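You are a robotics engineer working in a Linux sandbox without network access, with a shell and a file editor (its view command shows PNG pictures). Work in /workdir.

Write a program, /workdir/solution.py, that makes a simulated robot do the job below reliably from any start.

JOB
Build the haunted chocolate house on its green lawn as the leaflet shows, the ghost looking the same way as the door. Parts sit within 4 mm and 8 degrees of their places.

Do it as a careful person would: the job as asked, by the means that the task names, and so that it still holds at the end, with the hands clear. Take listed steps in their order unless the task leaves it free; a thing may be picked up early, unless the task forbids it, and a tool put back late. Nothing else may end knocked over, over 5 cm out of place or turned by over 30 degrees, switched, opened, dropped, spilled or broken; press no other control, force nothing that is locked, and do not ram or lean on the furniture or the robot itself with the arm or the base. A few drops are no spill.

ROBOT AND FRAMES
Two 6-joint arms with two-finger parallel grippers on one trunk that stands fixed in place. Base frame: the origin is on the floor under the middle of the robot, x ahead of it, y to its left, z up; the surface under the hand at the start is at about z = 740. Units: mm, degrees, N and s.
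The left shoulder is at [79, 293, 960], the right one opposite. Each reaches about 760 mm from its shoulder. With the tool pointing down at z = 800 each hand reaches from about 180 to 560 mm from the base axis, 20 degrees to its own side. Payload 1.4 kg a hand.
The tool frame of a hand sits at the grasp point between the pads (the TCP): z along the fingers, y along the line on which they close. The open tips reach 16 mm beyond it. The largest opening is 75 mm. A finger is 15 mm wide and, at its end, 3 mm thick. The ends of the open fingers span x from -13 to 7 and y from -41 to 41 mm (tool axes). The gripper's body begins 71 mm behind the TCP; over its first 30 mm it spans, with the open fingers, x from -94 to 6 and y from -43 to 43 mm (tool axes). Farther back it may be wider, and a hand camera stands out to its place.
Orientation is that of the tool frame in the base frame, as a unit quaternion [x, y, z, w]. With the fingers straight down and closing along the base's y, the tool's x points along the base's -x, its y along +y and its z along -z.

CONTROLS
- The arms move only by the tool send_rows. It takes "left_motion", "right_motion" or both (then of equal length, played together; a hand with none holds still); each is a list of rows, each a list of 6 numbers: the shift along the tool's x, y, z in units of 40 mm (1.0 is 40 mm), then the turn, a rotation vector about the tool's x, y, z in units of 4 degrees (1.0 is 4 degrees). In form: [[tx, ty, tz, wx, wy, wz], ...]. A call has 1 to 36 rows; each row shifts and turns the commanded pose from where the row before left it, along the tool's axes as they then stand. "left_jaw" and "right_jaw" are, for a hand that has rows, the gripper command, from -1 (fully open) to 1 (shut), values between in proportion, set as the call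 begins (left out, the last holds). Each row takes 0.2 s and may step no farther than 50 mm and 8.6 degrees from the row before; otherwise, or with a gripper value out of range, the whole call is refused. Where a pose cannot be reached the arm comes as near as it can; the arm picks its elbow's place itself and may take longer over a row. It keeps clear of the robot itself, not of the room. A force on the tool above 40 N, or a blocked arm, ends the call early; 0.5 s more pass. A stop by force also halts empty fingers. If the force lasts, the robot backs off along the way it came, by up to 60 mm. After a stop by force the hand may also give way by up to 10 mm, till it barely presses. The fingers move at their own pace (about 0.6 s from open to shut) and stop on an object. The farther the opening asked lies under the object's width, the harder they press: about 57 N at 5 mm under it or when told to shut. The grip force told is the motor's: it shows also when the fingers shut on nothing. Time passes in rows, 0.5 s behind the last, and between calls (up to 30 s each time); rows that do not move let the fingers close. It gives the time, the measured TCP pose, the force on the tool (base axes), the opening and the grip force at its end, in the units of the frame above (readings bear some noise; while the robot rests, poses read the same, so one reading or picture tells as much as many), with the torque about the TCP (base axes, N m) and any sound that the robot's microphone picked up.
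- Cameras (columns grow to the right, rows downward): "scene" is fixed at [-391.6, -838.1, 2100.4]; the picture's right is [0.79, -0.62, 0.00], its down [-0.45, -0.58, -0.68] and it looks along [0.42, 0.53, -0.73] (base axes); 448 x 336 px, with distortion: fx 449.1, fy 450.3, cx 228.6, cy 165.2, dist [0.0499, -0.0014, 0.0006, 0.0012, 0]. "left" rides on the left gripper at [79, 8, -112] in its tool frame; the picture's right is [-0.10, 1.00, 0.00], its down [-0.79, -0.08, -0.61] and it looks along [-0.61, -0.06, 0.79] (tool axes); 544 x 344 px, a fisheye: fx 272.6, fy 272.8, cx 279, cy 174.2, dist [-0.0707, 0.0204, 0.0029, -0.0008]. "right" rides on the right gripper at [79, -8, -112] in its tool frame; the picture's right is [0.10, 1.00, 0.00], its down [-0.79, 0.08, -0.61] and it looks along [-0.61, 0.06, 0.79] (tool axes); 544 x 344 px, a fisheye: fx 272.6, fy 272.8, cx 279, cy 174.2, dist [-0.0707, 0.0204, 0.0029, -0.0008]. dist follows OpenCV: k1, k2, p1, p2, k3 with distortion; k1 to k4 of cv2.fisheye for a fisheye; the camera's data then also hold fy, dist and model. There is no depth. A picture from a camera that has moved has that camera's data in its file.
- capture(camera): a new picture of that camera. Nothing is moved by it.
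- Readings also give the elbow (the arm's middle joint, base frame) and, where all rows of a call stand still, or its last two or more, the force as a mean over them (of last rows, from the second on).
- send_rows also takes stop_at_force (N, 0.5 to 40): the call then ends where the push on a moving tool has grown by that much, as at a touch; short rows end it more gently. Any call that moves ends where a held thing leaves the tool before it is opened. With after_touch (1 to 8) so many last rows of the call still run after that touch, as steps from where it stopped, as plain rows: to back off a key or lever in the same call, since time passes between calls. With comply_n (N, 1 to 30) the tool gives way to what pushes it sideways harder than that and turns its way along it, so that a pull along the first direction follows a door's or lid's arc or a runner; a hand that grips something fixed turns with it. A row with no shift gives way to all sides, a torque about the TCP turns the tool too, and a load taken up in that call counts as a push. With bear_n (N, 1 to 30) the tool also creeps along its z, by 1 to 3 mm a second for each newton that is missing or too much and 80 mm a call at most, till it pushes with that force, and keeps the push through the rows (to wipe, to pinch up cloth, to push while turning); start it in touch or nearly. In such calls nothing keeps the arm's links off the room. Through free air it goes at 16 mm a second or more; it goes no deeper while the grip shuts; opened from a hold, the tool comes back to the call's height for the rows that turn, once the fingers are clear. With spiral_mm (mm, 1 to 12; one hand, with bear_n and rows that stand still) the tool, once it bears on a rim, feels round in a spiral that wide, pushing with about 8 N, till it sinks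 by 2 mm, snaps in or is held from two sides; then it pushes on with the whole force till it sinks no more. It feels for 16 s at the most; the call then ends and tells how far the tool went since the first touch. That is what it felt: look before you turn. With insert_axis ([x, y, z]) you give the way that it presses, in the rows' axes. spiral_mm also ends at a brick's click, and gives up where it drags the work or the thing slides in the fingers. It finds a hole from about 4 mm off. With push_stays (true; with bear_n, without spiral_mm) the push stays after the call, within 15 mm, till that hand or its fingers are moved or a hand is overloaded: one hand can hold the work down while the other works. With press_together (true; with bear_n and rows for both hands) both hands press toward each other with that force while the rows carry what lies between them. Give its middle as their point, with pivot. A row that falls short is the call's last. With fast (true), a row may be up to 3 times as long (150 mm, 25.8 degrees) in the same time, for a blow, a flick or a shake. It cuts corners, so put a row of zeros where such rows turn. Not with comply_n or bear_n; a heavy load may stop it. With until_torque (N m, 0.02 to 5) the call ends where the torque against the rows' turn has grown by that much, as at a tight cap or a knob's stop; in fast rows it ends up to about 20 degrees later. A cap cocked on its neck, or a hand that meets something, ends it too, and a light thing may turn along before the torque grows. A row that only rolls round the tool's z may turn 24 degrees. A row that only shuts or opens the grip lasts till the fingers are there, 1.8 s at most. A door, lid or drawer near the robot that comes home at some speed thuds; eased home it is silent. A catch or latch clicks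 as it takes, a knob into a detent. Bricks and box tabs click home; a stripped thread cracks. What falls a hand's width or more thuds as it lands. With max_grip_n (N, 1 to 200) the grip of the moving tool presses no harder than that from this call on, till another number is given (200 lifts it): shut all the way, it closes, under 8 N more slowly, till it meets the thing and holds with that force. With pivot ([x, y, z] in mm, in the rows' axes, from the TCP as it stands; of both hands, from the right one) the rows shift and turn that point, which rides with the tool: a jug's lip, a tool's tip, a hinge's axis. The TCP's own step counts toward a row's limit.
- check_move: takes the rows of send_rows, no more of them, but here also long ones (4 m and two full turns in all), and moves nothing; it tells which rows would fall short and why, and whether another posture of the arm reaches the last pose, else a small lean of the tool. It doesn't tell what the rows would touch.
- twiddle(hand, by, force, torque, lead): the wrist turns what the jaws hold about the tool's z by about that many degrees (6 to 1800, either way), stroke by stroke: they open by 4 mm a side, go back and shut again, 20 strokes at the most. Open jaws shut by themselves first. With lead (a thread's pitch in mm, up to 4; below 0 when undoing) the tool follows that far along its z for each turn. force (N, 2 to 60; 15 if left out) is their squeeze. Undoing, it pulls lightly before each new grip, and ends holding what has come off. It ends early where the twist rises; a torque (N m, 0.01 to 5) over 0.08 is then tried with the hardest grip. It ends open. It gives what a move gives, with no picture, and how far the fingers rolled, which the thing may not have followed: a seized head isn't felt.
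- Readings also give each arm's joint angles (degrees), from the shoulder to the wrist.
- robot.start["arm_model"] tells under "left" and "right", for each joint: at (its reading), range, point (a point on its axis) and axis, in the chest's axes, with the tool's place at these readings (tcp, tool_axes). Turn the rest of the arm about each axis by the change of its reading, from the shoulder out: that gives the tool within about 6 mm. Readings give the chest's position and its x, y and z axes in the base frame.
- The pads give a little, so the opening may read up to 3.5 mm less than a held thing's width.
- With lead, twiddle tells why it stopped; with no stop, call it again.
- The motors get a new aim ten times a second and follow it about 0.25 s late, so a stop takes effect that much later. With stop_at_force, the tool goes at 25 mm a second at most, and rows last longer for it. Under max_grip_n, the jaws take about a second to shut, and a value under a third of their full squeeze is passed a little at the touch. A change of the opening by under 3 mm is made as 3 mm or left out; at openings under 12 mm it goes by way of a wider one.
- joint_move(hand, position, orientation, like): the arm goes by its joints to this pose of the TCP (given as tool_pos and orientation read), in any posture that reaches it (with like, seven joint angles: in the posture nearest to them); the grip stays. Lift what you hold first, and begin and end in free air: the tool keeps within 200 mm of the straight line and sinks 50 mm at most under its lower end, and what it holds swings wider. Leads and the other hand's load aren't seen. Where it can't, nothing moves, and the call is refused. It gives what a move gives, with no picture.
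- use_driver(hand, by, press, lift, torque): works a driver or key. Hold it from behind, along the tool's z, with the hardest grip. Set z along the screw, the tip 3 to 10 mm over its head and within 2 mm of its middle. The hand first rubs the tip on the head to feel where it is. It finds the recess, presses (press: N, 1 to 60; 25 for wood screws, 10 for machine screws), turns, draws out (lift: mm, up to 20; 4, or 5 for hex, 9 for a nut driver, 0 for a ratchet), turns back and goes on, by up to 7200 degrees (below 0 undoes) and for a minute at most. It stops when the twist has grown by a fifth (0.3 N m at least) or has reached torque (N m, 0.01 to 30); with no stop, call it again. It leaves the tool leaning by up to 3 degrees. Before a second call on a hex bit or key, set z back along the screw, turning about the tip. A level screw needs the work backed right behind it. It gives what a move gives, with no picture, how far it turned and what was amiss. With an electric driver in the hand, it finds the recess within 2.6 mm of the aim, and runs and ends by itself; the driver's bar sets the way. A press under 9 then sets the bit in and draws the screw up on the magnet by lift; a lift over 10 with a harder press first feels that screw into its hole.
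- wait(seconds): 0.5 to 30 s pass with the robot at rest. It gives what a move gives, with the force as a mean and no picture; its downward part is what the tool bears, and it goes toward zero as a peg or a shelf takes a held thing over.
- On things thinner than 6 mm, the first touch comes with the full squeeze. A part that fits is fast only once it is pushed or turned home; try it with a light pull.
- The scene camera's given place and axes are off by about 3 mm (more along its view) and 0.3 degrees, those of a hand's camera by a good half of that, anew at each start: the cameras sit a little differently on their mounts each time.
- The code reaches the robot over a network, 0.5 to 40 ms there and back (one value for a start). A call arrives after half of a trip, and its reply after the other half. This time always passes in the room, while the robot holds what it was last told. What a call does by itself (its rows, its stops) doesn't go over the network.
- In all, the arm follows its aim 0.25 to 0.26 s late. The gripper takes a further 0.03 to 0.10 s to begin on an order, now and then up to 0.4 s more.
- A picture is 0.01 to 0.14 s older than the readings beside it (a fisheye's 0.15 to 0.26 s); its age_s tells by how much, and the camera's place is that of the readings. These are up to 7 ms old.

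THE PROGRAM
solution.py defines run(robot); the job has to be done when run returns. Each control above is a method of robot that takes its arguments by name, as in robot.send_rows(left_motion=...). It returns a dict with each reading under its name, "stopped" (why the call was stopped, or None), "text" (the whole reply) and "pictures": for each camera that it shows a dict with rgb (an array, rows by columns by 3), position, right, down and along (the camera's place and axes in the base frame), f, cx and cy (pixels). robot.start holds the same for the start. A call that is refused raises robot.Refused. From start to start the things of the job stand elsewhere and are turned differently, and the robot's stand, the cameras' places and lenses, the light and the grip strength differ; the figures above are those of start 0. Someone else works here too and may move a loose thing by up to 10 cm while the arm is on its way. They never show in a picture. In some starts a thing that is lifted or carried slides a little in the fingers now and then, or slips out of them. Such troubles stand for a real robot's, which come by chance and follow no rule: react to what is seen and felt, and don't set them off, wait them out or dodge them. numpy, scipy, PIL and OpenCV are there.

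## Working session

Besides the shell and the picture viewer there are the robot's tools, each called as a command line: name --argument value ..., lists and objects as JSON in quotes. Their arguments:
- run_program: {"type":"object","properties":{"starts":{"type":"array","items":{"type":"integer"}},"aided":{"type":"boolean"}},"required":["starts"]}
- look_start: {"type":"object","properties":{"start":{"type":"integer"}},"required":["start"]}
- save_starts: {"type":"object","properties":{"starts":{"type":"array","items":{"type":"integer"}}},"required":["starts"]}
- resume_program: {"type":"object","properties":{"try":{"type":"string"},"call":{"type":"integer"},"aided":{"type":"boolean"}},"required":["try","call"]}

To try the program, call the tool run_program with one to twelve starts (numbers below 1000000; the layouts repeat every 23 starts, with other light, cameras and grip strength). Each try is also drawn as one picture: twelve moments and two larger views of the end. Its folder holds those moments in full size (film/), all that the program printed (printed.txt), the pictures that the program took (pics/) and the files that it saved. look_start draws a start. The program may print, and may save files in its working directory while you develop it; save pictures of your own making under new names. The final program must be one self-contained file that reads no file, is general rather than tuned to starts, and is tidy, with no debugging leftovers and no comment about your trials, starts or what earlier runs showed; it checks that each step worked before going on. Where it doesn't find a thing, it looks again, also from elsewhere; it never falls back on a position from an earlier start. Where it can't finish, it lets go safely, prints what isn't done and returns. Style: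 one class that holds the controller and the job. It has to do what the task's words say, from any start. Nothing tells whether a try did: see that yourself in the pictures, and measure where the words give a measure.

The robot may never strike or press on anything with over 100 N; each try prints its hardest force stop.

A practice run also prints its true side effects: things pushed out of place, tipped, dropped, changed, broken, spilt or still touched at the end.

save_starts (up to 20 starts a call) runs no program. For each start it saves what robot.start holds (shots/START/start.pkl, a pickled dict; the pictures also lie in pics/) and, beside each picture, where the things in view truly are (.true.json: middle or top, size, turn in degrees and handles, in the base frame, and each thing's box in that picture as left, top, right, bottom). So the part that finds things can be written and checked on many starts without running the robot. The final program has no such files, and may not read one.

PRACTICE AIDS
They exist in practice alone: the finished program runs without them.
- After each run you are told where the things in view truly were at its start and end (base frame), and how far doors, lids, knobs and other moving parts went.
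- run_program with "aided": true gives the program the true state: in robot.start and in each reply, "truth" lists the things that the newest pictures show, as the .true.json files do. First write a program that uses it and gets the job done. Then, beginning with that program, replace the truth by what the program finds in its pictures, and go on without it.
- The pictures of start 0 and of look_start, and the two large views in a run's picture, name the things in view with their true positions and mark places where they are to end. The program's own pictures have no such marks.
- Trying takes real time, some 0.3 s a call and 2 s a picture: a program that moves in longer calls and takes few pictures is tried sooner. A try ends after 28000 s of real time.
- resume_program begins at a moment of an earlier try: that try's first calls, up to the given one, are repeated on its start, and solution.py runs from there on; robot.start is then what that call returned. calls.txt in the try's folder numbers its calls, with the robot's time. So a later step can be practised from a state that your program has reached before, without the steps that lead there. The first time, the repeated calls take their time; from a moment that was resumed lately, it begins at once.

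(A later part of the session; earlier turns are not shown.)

View /workdir/start0/pics/000_scene.png

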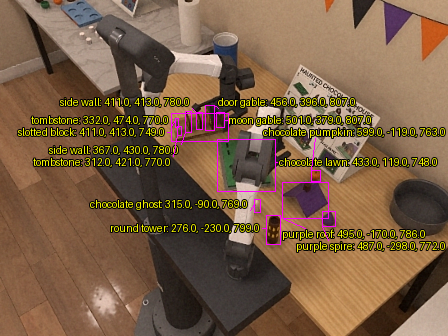

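```bash
cd /workdir; df -h . | tail -1; export OMP_NUM_THREADS=1; cat > t12.py <<'E'
import pickle,numpy as np
np.set_printoptions(precision=2,suppress=True,linewidth=200)
for s in (3,9):
    o=pickle.load(open(f'runs/009_start{s}/fr.pkl','rb'))
    print('start',s)
    for i,(q1,qi,qr,T1,M,t) in enumerate(o):
        print(i,'cmd',q1-o[0][0],'lag',qi-q1,'err',(M[:3,3]-T1[:3,3]))
        if s==9 and i>12: break
E
python3 t12.py; head -40 runs/006_start19/printed.txt; head -12 runs/008_start19/calls.txt | cut -c1-300; ls runs/008_start19/pics | head
```

```text
/dev/vda        252G  1.6G   80G   2% /
start 3
0 cmd [0. 0. 0. 0. 0. 0.] lag [ 0.11  0.1  -0.08 -0.3  -0.24 -0.31] err [ 0.7 -1.7 -0.5]
1 cmd [ 0.12  0.12 -0.12  0.12  0.12  0.12] lag [ 0.11  0.11 -0.2  -0.07  0.04  0.15] err [ 0.66 -1.15 -0.09]
2 cmd [ 0.24  0.24 -0.24  0.24  0.24  0.24] lag [ 0.    0.   -0.05 -0.23 -0.08  0.04] err [ 1.01 -0.7   0.11]
3 cmd [ 0.36  0.36 -0.36  0.36  0.36  0.36] lag [-0.04 -0.2   0.34 -0.44 -0.26 -0.  ] err [ 0.47 -0.66  0.02]
4 cmd [ 0.48  0.48 -0.48  0.48  0.48  0.48] lag [ 0.13  0.4  -0.89  0.56 -0.01  0.06] err [ 0.43 -1.31  0.82]
5 cmd [ 0.6  0.6 -0.6  0.6  0.6  0.6] lag [ 0.03  0.18 -0.31  0.24 -0.09 -0.04] err [-0.11 -0.47  0.03]
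6 cmd [ 0.72  0.72 -0.72  0.72  0.72  0.72] lag [-0.09  0.14 -0.1   0.15 -0.33 -0.16] err [-0.45 -0.03 -0.37]
7 cmd [ 0.84  0.84 -0.84  0.84  0.84  0.84] lag [ 0.12  0.1  -0.14  0.08 -0.04 -0.17] err [-0.39 -0.89 -0.17]
8 cmd [ 0.96  0.96 -0.96  0.96  0.96  0.96] lag [ 0.02 -0.1   0.3  -0.27 -0.16 -0.28] err [-0.33 -0.35 -0.46]
9 cmd [ 0.84  0.84 -0.84  0.84  0.84  0.84] lag [ 0.05  0.02  0.11 -0.08 -0.04 -0.13] err [-0.39 -0.29 -0.57]
10 cmd [ 0.72  0.72 -0.72  0.72  0.72  0.72] lag [ 0.13  0.4  -0.82  0.49  0.14 -0.05] err [ 0.55 -0.83  0.43]
11 cmd [ 0.6  0.6 -0.6  0.6  0.6  0.6] lag [ 0.08  0.12 -0.02  0.12  0.1   0.01] err [-0.71 -0.07 -0.77]
12 cmd [ 0.48  0.48 -0.48  0.48  0.48  0.48] lag [ 0.01  0.13 -0.01 -0.   -0.17  0.05] err [-0.27 -0.51 -0.78]
13 cmd [ 0.36  0.36 -0.36  0.36  0.36  0.36] lag [ 0.09  0.2  -0.43  0.21 -0.03  0.01] err [ 0.37 -0.96  0.32]
14 cmd [ 0.24  0.24 -0.24  0.24  0.24  0.24] lag [ 0.06  0.36 -0.55  0.45  0.13  0.09] err [ 0.01 -0.1  -0.29]
15 cmd [ 0.12  0.12 -0.12  0.12  0.12  0.12] lag [ 0.14  0.39 -0.64  0.47  0.22  0.07] err [ 0.06 -0.55 -0.19]
16 cmd [0. 0. 0. 0. 0. 0.] lag [ 0.01  0.14 -0.18  0.2   0.04  0.04] err [-0.2  0.1 -0.2]
17 cmd [-0.12 -0.12  0.12 -0.12 -0.12 -0.12] lag [-0.    0.24 -0.4   0.28  0.12  0.03] err [ 0.35  0.25 -0.11]
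18 cmd [-0.24 -0.24  0.24 -0.24 -0.24 -0.24] lag [-0.05  0.27 -0.6   0.42  0.2  -0.01] err [0.79 0.7  0.49]
19 cmd [-0.36 -0.36  0.36 -0.36 -0.36 -0.36] lag [-0.04  0.47 -0.88  0.6   0.06  0.13] err [0.84 0.15 0.28]
20 cmd [-0.48 -0.48  0.48 -0.48 -0.48 -0.48] lag [-0.06  0.63 -1.15  0.82  0.18  0.11] err [0.99 0.59 0.17]
21 cmd [-0.6 -0.6  0.6 -0.6 -0.6 -0.6] lag [ 0.05 -0.33  0.87 -0.52  0.28  0.33] err [-0.86  0.54 -1.34]
22 cmd [-0.72 -0.72  0.72 -0.72 -0.72 -0.72] lag [ 0.2  -0.01  0.43 -0.12  0.44  0.35] err [-1.3  -0.02 -1.85]
23 cmd [-0.6 -0.6  0.6 -0.6 -0.6 -0.6] lag [ 0.07 -0.27  0.73 -0.45  0.28  0.22] err [-0.76  0.44 -1.24]
24 cmd [-0.48 -0.48  0.48 -0.48 -0.48 -0.48] lag [ 0.03 -0.22  0.6  -0.33  0.2   0.18] err [-0.71  0.49 -1.03]
25 cmd [-0.36 -0.36  0.36 -0.36 -0.36 -0.36] lag [-0.08 -0.49  0.97 -0.7   0.04  0.07] err [-0.26  0.85 -0.52]
26 cmd [-0.24 -0.24  0.24 -0.24 -0.24 -0.24] lag [-0.12  0.   -0.07  0.08 -0.16  0.03] err [0.19 0.4  0.39]
27 cmd [-0.12 -0.12  0.12 -0.12 -0.12 -0.12] lag [-0.12 -0.08  0.11 -0.18 -0.12  0.03] err [0.65 0.35 0.09]
28 cmd [0. 0. 0. 0. 0. 0.] lag [-0.24 -0.2   0.23 -0.3  -0.24 -0.09] err [1.  0.9 0.5]
29 cmd [ 0.12  0.12 -0.12  0.12  0.12  0.12] lag [-0.02  0.1  -0.29  0.13 -0.02  0.02] err [ 0.56 -0.15  0.51]
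30 cmd [ 0.24  0.24 -0.24  0.24  0.24  0.24] lag [ 0.01  0.16 -0.39  0.05 -0.14  0.04] err [ 1.01 -0.9   0.41]
31 cmd [ 0.3   0.17  0.08  0.29 -0.03  0.42] lag [ 0.02  0.02  0.12 -0.12  0.09 -0.18] err [-0.06  0.26 -0.72]
32 cmd [ 0.3   0.17  0.08  0.29 -0.03  0.42] lag [ 0.04  0.2  -0.17  0.14  0.13 -0.16] err [-0.16  0.26 -0.82]
33 cmd [ 0.95  0.65 -0.27 -0.34 -0.34  0.44] lag [-0.11  0.15 -0.27  0.26 -0.03 -0.14] err [0.15 0.83 0.12]
34 cmd [-0.21  0.54 -0.89 -0.71 -0.61  0.28] lag [ 0.06  0.32 -0.35  0.25  0.31  0.08] err [ 0.17  0.33 -1.03]
35 cmd [-0.    1.06 -0.96 -0.02 -0.94  0.46] lag [-0.03 -0.02  0.09 -0.32 -0.02 -0.09] err [ 0.97 -0.12 -0.39]
36 cmd [ 0.45  1.11 -1.33 -0.48 -1.17  0.57] lag [ 0.02  0.27 -0.49  0.27  0.09  0.19] err [ 0.62 -0.23 -0.05]
37 cmd [ 0.45  1.11 -1.33 -0.48 -1.17  0.57] lag [-0.01  0.24 -0.38  0.14 -0.01  0.05] err [ 0.72 -0.23 -0.25]
38 cmd [-0.05  1.   -1.41 -0.21 -1.07  0.75] lag [ 0.14  0.03  0.12 -0.23 -0.11 -0.04] err [-0.17 -1.39 -0.72]
39 cmd [-0.38  0.94 -1.02  0.53 -1.7   1.5 ] lag [ 0.11  0.41 -0.75  0.34  0.22 -0.35] err [ 0.91 -0.37 -0.09]
40 cmd [ 0.29  1.33 -0.89  0.38 -0.97  2.48] lag [-0.09  0.2  -0.28  0.19 -0.15 -0.15] err [ 0.25  0.31 -0.21]
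41 cmd [ 1.19  1.99 -0.71 -0.23 -0.97  2.81] lag [-0.17 -0.22  0.23 -0.08 -0.06 -0.12] err [0.15 1.22 0.76]
42 cmd [ 1.19  1.99 -0.71 -0.23 -0.97  2.81] lag [-0.2  -0.21  0.46 -0.12 -0.18 -0.15] err [-0.65  1.42 -0.14]
43 cmd [ 0.55  2.18 -0.49  0.12 -1.56  2.48] lag [ 0.01 -0.37  0.39 -0.32  0.08  0.2 ] err [ 0.29 -0.05  1.03]
44 cmd [ 0.33  1.6   0.38 -0.13 -1.4   2.35] lag [ 0.02 -0.03  0.25 -0.19  0.09  0.24] err [-0.17  0.03 -0.94]
45 cmd [ 1.12  2.26  0.69 -1.23 -1.37  2.69] lag [-0.07  0.21 -0.5   0.54 -0.02  0.01] err [-0.12  0.55  0.72]
46 cmd [ 1.62  1.95  1.6  -1.89 -1.7   3.16] lag [ 0.11  0.46 -0.69  0.68  0.33  0.23] err [-0.42  0.11 -0.5 ]
47 cmd [ 1.62  1.95  1.6  -1.89 -1.7   3.16] lag [ 0.08  0.37 -0.54  0.55  0.23  0.19] err [-0.42  0.11 -0.5 ]
48 cmd [ 1.65  2.95  1.7  -2.21 -1.89  2.62] lag [ 0.04 -0.63  0.9  -0.58  0.11  0.37] err [-0.47  0.01  0.84]
49 cmd [ 1.01  3.27  1.99 -1.56 -2.27  3.46] lag [ 0.11 -0.26  0.32 -0.32  0.19 -0.01] err [ 0.13 -0.32  0.32]
50 cmd [ 0.87  4.05  1.77 -1.93 -2.14  3.98] lag [ 0.05  0.02 -0.11  0.03  0.07 -0.15] err [ 0.15 -0.17  0.22]
51 cmd [ 0.95  3.76  1.1  -2.63 -1.89  4.47] lag [ 0.09  0.09  0.06  0.05  0.16 -0.04] err [-0.75  0.04 -0.92]
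52 cmd [ 0.95  3.76  1.1  -2.63 -1.89  4.47] lag [ 0.13  0.06 -0.02 -0.    0.13 -0.11] err [-0.35 -0.46 -0.42]
53 cmd [ 0.86  3.22  1.54 -3.27 -2.25  4.78] lag [-0.02  0.1   0.09  0.12 -0.03 -0.08] err [-0.96  0.53 -0.96]
54 cmd [-0.26  3.42  1.25 -3.21 -2.29  4.88] lag [ 0.07  0.3  -0.43  0.14  0.11 -0.03] err [ 0.65 -0.49 -0.58]
55 cmd [ 0.09  3.04  1.96 -2.85 -1.86  5.46] lag [-0.01  0.15 -0.07 -0.03  0.    0.11] err [ 0.23 -0.03 -0.89]
56 cmd [ 0.48  3.46  2.   -3.56 -1.93  5.08] lag [-0.03 -0.18  0.24 -0.06  0.01  0.05] err [-0.37  0.35  0.38]
57 cmd [ 0.48  3.46  2.   -3.56 -1.93  5.08] lag [-0.03 -0.18  0.24 -0.06  0.01  0.05] err [-0.37  0.35  0.38]
58 cmd [-0.23  3.59  1.71 -4.08 -2.45  5.21] lag [-0.03 -0.06  0.25 -0.3  -0.04 -0.07] err [ 0.22  0.1  -0.63]
59 cmd [-0.05  4.25  1.71 -3.56 -1.75  5.79] lag [-0.04  0.06 -0.15  0.06 -0.08 -0.02] err [ 0.38 -0.01  0.24]
60 cmd [-1.24  4.86  1.88 -3.35 -1.57  5.98] lag [ 0.13  0.22 -0.32  0.26  0.08  0.19] err [-0.26 -0.84 -0.28]
start 9
0 cmd [0. 0. 0. 0. 0. 0.] lag [ 0.22  0.12 -0.55  0.54  0.2  -0.08] err [-0.6 -0.9  1.4]
1 cmd [ 0.12  0.12 -0.12  0.12  0.12  0.12] lag [ 0.15 -0.02 -0.33  0.29 -0.02 -0.15] err [-0.34 -1.05  1.61]
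2 cmd [ 0.24  0.24 -0.24  0.24  0.24  0.24] lag [ 0.03 -0.15  0.23 -0.16 -0.2  -0.39] err [-0.49 -0.4   0.21]
3 cmd [ 0.36  0.36 -0.36  0.36  0.36  0.36] lag [-0.1   0.26 -0.52  0.33 -0.08 -0.06] err [0.67 0.34 0.32]
4 cmd [ 0.48  0.48 -0.48  0.48  0.48  0.48] lag [-0.09  0.03 -0.19  0.1  -0.2  -0.17] err [0.33 0.09 0.62]
5 cmd [ 0.6  0.6 -0.6  0.6  0.6  0.6] lag [-0.21 -0.12 -0.01 -0.04 -0.32 -0.28] err [0.59 0.63 1.03]
6 cmd [ 0.72  0.72 -0.72  0.72  0.72  0.72] lag [-0.05  0.28 -0.73  0.45 -0.21 -0.13] err [ 0.75 -0.43  1.13]
7 cmd [ 0.84  0.84 -0.84  0.84  0.84  0.84] lag [-0.17  0.16 -0.41  0.12 -0.33 -0.25] err [1.11 0.11 0.63]
8 cmd [ 0.96  0.96 -0.96  0.96  0.96  0.96] lag [-0.07  0.13 -0.28  0.18 -0.22 -0.25] err [ 0.17 -0.05  0.34]
9 cmd [ 0.84  0.84 -0.84  0.84  0.84  0.84] lag [-0.13  0.28 -0.58  0.38 -0.19 -0.2 ] err [0.61 0.31 0.43]
10 cmd [ 0.72  0.72 -0.72  0.72  0.72  0.72] lag [-0.06  0.39 -0.53  0.35 -0.07 -0.13] err [ 0.35  0.17 -0.57]
11 cmd [ 0.6  0.6 -0.6  0.6  0.6  0.6] lag [ 0.05  0.53 -0.75  0.55  0.05 -0.02] err [ 0.09 -0.27 -0.67]
12 cmd [ 0.48  0.48 -0.48  0.48  0.48  0.48] lag [-0.13  0.29 -0.3   0.27 -0.13 -0.09] err [ 0.03  0.69 -0.78]
13 cmd [ 0.36  0.36 -0.36  0.36  0.36  0.36] lag [-0.08  0.48 -0.49  0.4  -0.   -0.04] err [ 0.07  0.64 -1.38]
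right t 2.5 q [-29.   5.  95.  80.  90.   1.] dq [ 0.1  0.   0.2 -0.4  0.2  0.1] err [ 0.7 -0.7 -1. ] F [0.4, -0.3, 0.0] None
left t 5.7 q [ 40.   9. 115.  37.  97. -54.] dq [-0.1  0.2 -0.3  0.2 -0.   0.3] err [0.4 0.2 0.3] F [-0.2, -1.3, -0.5] None
left t 7.5 q [ 53.  52.  60.  76. 117. -54.] dq [-0.1 -0.2  0.  -0.  -0.4 -0.1] err [ 0.4 -0.1  1.4] F [-1.5, 1.4, 0.3] None
left t 9.3 q [ 36.  37.  76.  63.  90. -95.] dq [-0.   0.3 -0.5  0.3  0.2  0.3] err [ 1.5  0.3 -0.1] F [0.5, -0.2, -0.1] None
left t 11.8 q [ 24.   4. 122.  25.  86. -40.] dq [-0.3  0.4 -0.3  0.1 -0.2 -0.2] err [ 1.6  1.  -0.6] F [0.1, -0.8, 0.1] None
left t 14.8 q [24. 40. 69. 65. 82. 38.] dq [ 0.  -0.  -0.1 -0.1  0.4  0.1] err [1.4 0.4 0.5] F [-1.7, 0.1, -0.4] None
left t 16.8 q [ 48.  42.  67.  70. 106.  23.] dq [-0.2  0.2 -0.8  0.5 -0.1  0. ] err [ 1.2 -0.2  1.8] F [-0.6, 0.2, -0.9] None
left t 20.4 q [  30.   29.   84.   57.   92. -106.] dq [-0.   0.4 -0.6  0.6  0.2  0.4] err [ 0.5  0.7 -0.3] F [-0.1, -0.9, -0.3] None
left t 21.6 q [ 37.  34.  74.  71.  98. -98.] dq [-0.3 -0.1 -0.1 -0.1 -0.2 -0.4] err [1.3 0.4 0.7] F [-0.9, -0.1, 0.1] None
left t 23.4 q [ 40.  37.  75.  63.  97. -61.] dq [-0.2 -0.2  0.1 -0.1 -0.1 -0.3] err [1.6 1.3 0.8] F [-0.1, -0.5, -0.3] None
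left t 28.4 q [22. 55. 44. 83. 73. 79.] dq [-0.2 -0.   0.1  0.  -0.  -0.4] err [0.7 1.7 0.5] F [-0.7, -0.1, 0.1] None
left t 31.8 q [ 14.  30.  88.  55.  74. -23.] dq [-0.1  0.2 -0.1 -0.1 -0.1  0.2] err [ 0.4 -0.4 -0.5] F [1.1, 0.2, 0.3] None
left t 33.4 q [ 37.  28.  87.  50. 100.   1.] dq [-0.2  0.2 -0.4  0.3  0.  -0.1] err [1.1 1.3 0.3] F [0.1, 1.0, 0.6] None
left t 36.6 q [ 50.  44.  64.  74. 113. 105.] dq [-0.1 -0.4  0.2 -0.2  0.1 -0.2] err [1.4 0.4 2.2] F [-1.4, 2.5, 0.2] None
left t 37.8 q [ 46.  52.  50.  78. 114. 102.] dq [-0.  -0.1  0.  -0.5  0.   0.2] err [ 2.  -1.1  0.7] F [1.2, -1.8, -0.8] None
left t 39.6 q [ 24.  15. 106.  41.  82.  90.] dq [-0.2  0.2  0.2 -0.3 -0.2 -0. ] err [ 0.8  0.6 -1.7] F [0.0, 0.2, 0.2] None
left t 43.1 q [ 36.  17. 104.  40.  94.  -4.] dq [-0.2 -0.1 -0.1  0.2 -0.2 -0.1] err [0.4 0.4 1.3] F [-0.5, 1.3, -0.9] None
left t 46.4 q [  16.   15.  111.   45.  109. -112.] dq [-0.2 -0.  -0.3  0.2 -0.3 -0. ] err [1.  0.1 1.1] F [-1.1, -0.5, -0.1] None
left t 48.0 q [ 20.  40.  77.  77. 113. -88.] dq [-0.2 -0.2 -0.1 -0.2 -0.2 -0.2] err [0.9 0.5 1. ] F [-1.7, 0.7, -0.7] None
left t 50.7 q [ -6.  36.  72.  80.  74. -57.] dq [-0.  -0.  -0.1  0.   0.1 -0.3] err [0.6 0.4 0.6] F [-0.1, -0.1, -0.1] None
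left t 55.1 q [-2. 32. 80. 67. 91. 86.] dq [-0.1  0.3 -0.5  0.3 -0.4 -0.3] err [0.4 0.  0.6] F [0.5, 0.0, -0.9] None
left t 57.9 q [  3.   8. 113.  44.  96.  19.] dq [-0.1  0.2 -0.2  0.1 -0.2  0.2] err [ 1.  -0.3  0.2] F [1.7, 0.7, -0.5] None
left t 60.3 q [ 10.  22.  96.  57. 101. -29.] dq [-0.  -0.2 -0.2  0.2 -0.4  0.3] err [ 0.1 -1.2  1.7] F [-1.1, 0.0, 0.7] None
left t 63.9 q [ -6.   4. 118.  44.  86.  62.] dq [-0.1 -0.  -0.2  0.1 -0.1 -0.3] err [0.2 0.5 0.9] F [1.2, 0.2, 0.4] None
left t 65.1 q [ -1.  16. 102.  54.  91.  76.] dq [-0.4 -0.3  0.2 -0.1 -0.5 -0.5] err [-0.3  1.1  2.1] F [-1.4, -0.3, 0.2] None
left t 67.1 q [-21.  17. 112.  51.  62.  90.] dq [-0.2 -0.2  0.1 -0.1  0.1 -0. ] err [-0.4  1.   0.6] F [0.7, 1.1, 1.2] None
left t 68.7 q [-12.  45.  61.  83.  77.  71.] dq [ 0.  -0.7  0.7 -0.6 -0.1  0.2] err [ 0.5 -0.6  1.6] F [-0.9, -0.5, 0.1] None
left t 71.1 q [-29.   5.  95.  80.  90.   1.] dq [-0.2  0.3 -0.5  0.5 -0.2  0.1] err [ 0.1 -0.2  0.9] F [0.5, 0.4, 0.7] None
right t 76.7 q [  53.   45.   60.   67.  111. -104.] dq [-0.1  0.2 -0.2 -0.  -0.1 -0.3] err [ 0.5  0.4 -0.5] F [1.2, 1.4, 0.3] None
right t 83.1 q [ 49.  22.  95.  46. 102. 108.] dq [ 0.2  0.   0.3 -0.1  0.2 -0.1] err [-0.6 -0.4 -1.6] F [0.5, 1.0, -0.1] None
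right t 87.1 q [ 38.  51.  42.  78.  83. -27.] dq [ 0.1 -0.2  0.3 -0.5  0.3  0. ] err [1.1 0.7 0.3] F [-0.7, -0.8, -0.3] None
right t 89.3 q [ 36.  36.  74.  51.  78. -78.] dq [ 0.1  0.2 -0.2  0.2  0.3  0.2] err [-0.3 -0.4 -1. ] F [1.8, 1.2, 0.3] None
right t 91.5 q [  54.   27.   92.   40.  114. -107.] dq [-0.   0.2  0.1 -0.1 -0.1  0.4] err [-0.6 -0.5 -2.2] F [1.1, 0.1, 0.1] None
right t 93.2 q [ 41.  46.  54.  74.  84. -95.] dq [ 0.  -0.3  0.2 -0.3  0.5 -0.1] err [ 1.3 -0.5  1.1] F [-0.7, -0.7, -0.2] None
right t 94.7 q [ 50.  58.  40.  70. 103. -76.] dq [-0.  -0.3  0.8 -0.4  0.  -0.3] err [-0.4 -0.8 -1. ] F [-1.3, -2.9, 0.0] None
right t 96.7 q [ 45.  41.  62.  66.  98. -33.] dq [ 0.  -0.1  0.4 -0.2  0.2 -0.2] err [-0.3 -0.2 -0.4] F [1.4, 0.6, 0.2] None
right t 101.8 q [ 28.  37.  75.  54.  68. 113.] dq [ 0.  -0.1  0.2  0.1  0.2 -0.1] err [-0.6 -0.7 -0.5] F [-0.1, 0.2, 0.0] None
right t 102.9 q [ 31.  30.  90.  37.  70. 105.] dq [-0.1 -0.   0.3 -0.1 -0.3 -0.3] err [-0.5 -0.8 -0.6] F [1.0, 1.6, -0.8] None
right t 108.8 q [ 31.  29.  96.  49. 122. -78.] dq [ 0.1  0.2 -0.1 -0.1  0.1 -0. ] err [ 1.   0.3 -0.6] F [1.4, 0.8, -0.2] None
right t 114.8 q [-0. 26. 96. 50. 72. 92.] dq [ 0.1  0.   0.  -0.   0.3 -0.2] err [-0.7 -0.2 -1. ] F [2.0, 0.4, 0.3] None
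1 2.8 s send_rows
2 2.8 s capture
3 5.0 s send_rows
4 7.5 s wait
5 7.5 s capture
6 8.5 s send_rows
7 11.0 s wait
8 11.0 s capture
9 12.0 s send_rows
10 14.5 s wait
11 14.6 s capture
12 15.3 s send_rows
000_left.json
000_left.png
000_right.json
000_right.png
000_scene.json
000_scene.png
002_scene.json
002_scene.png
005_right.json
005_right.png
```

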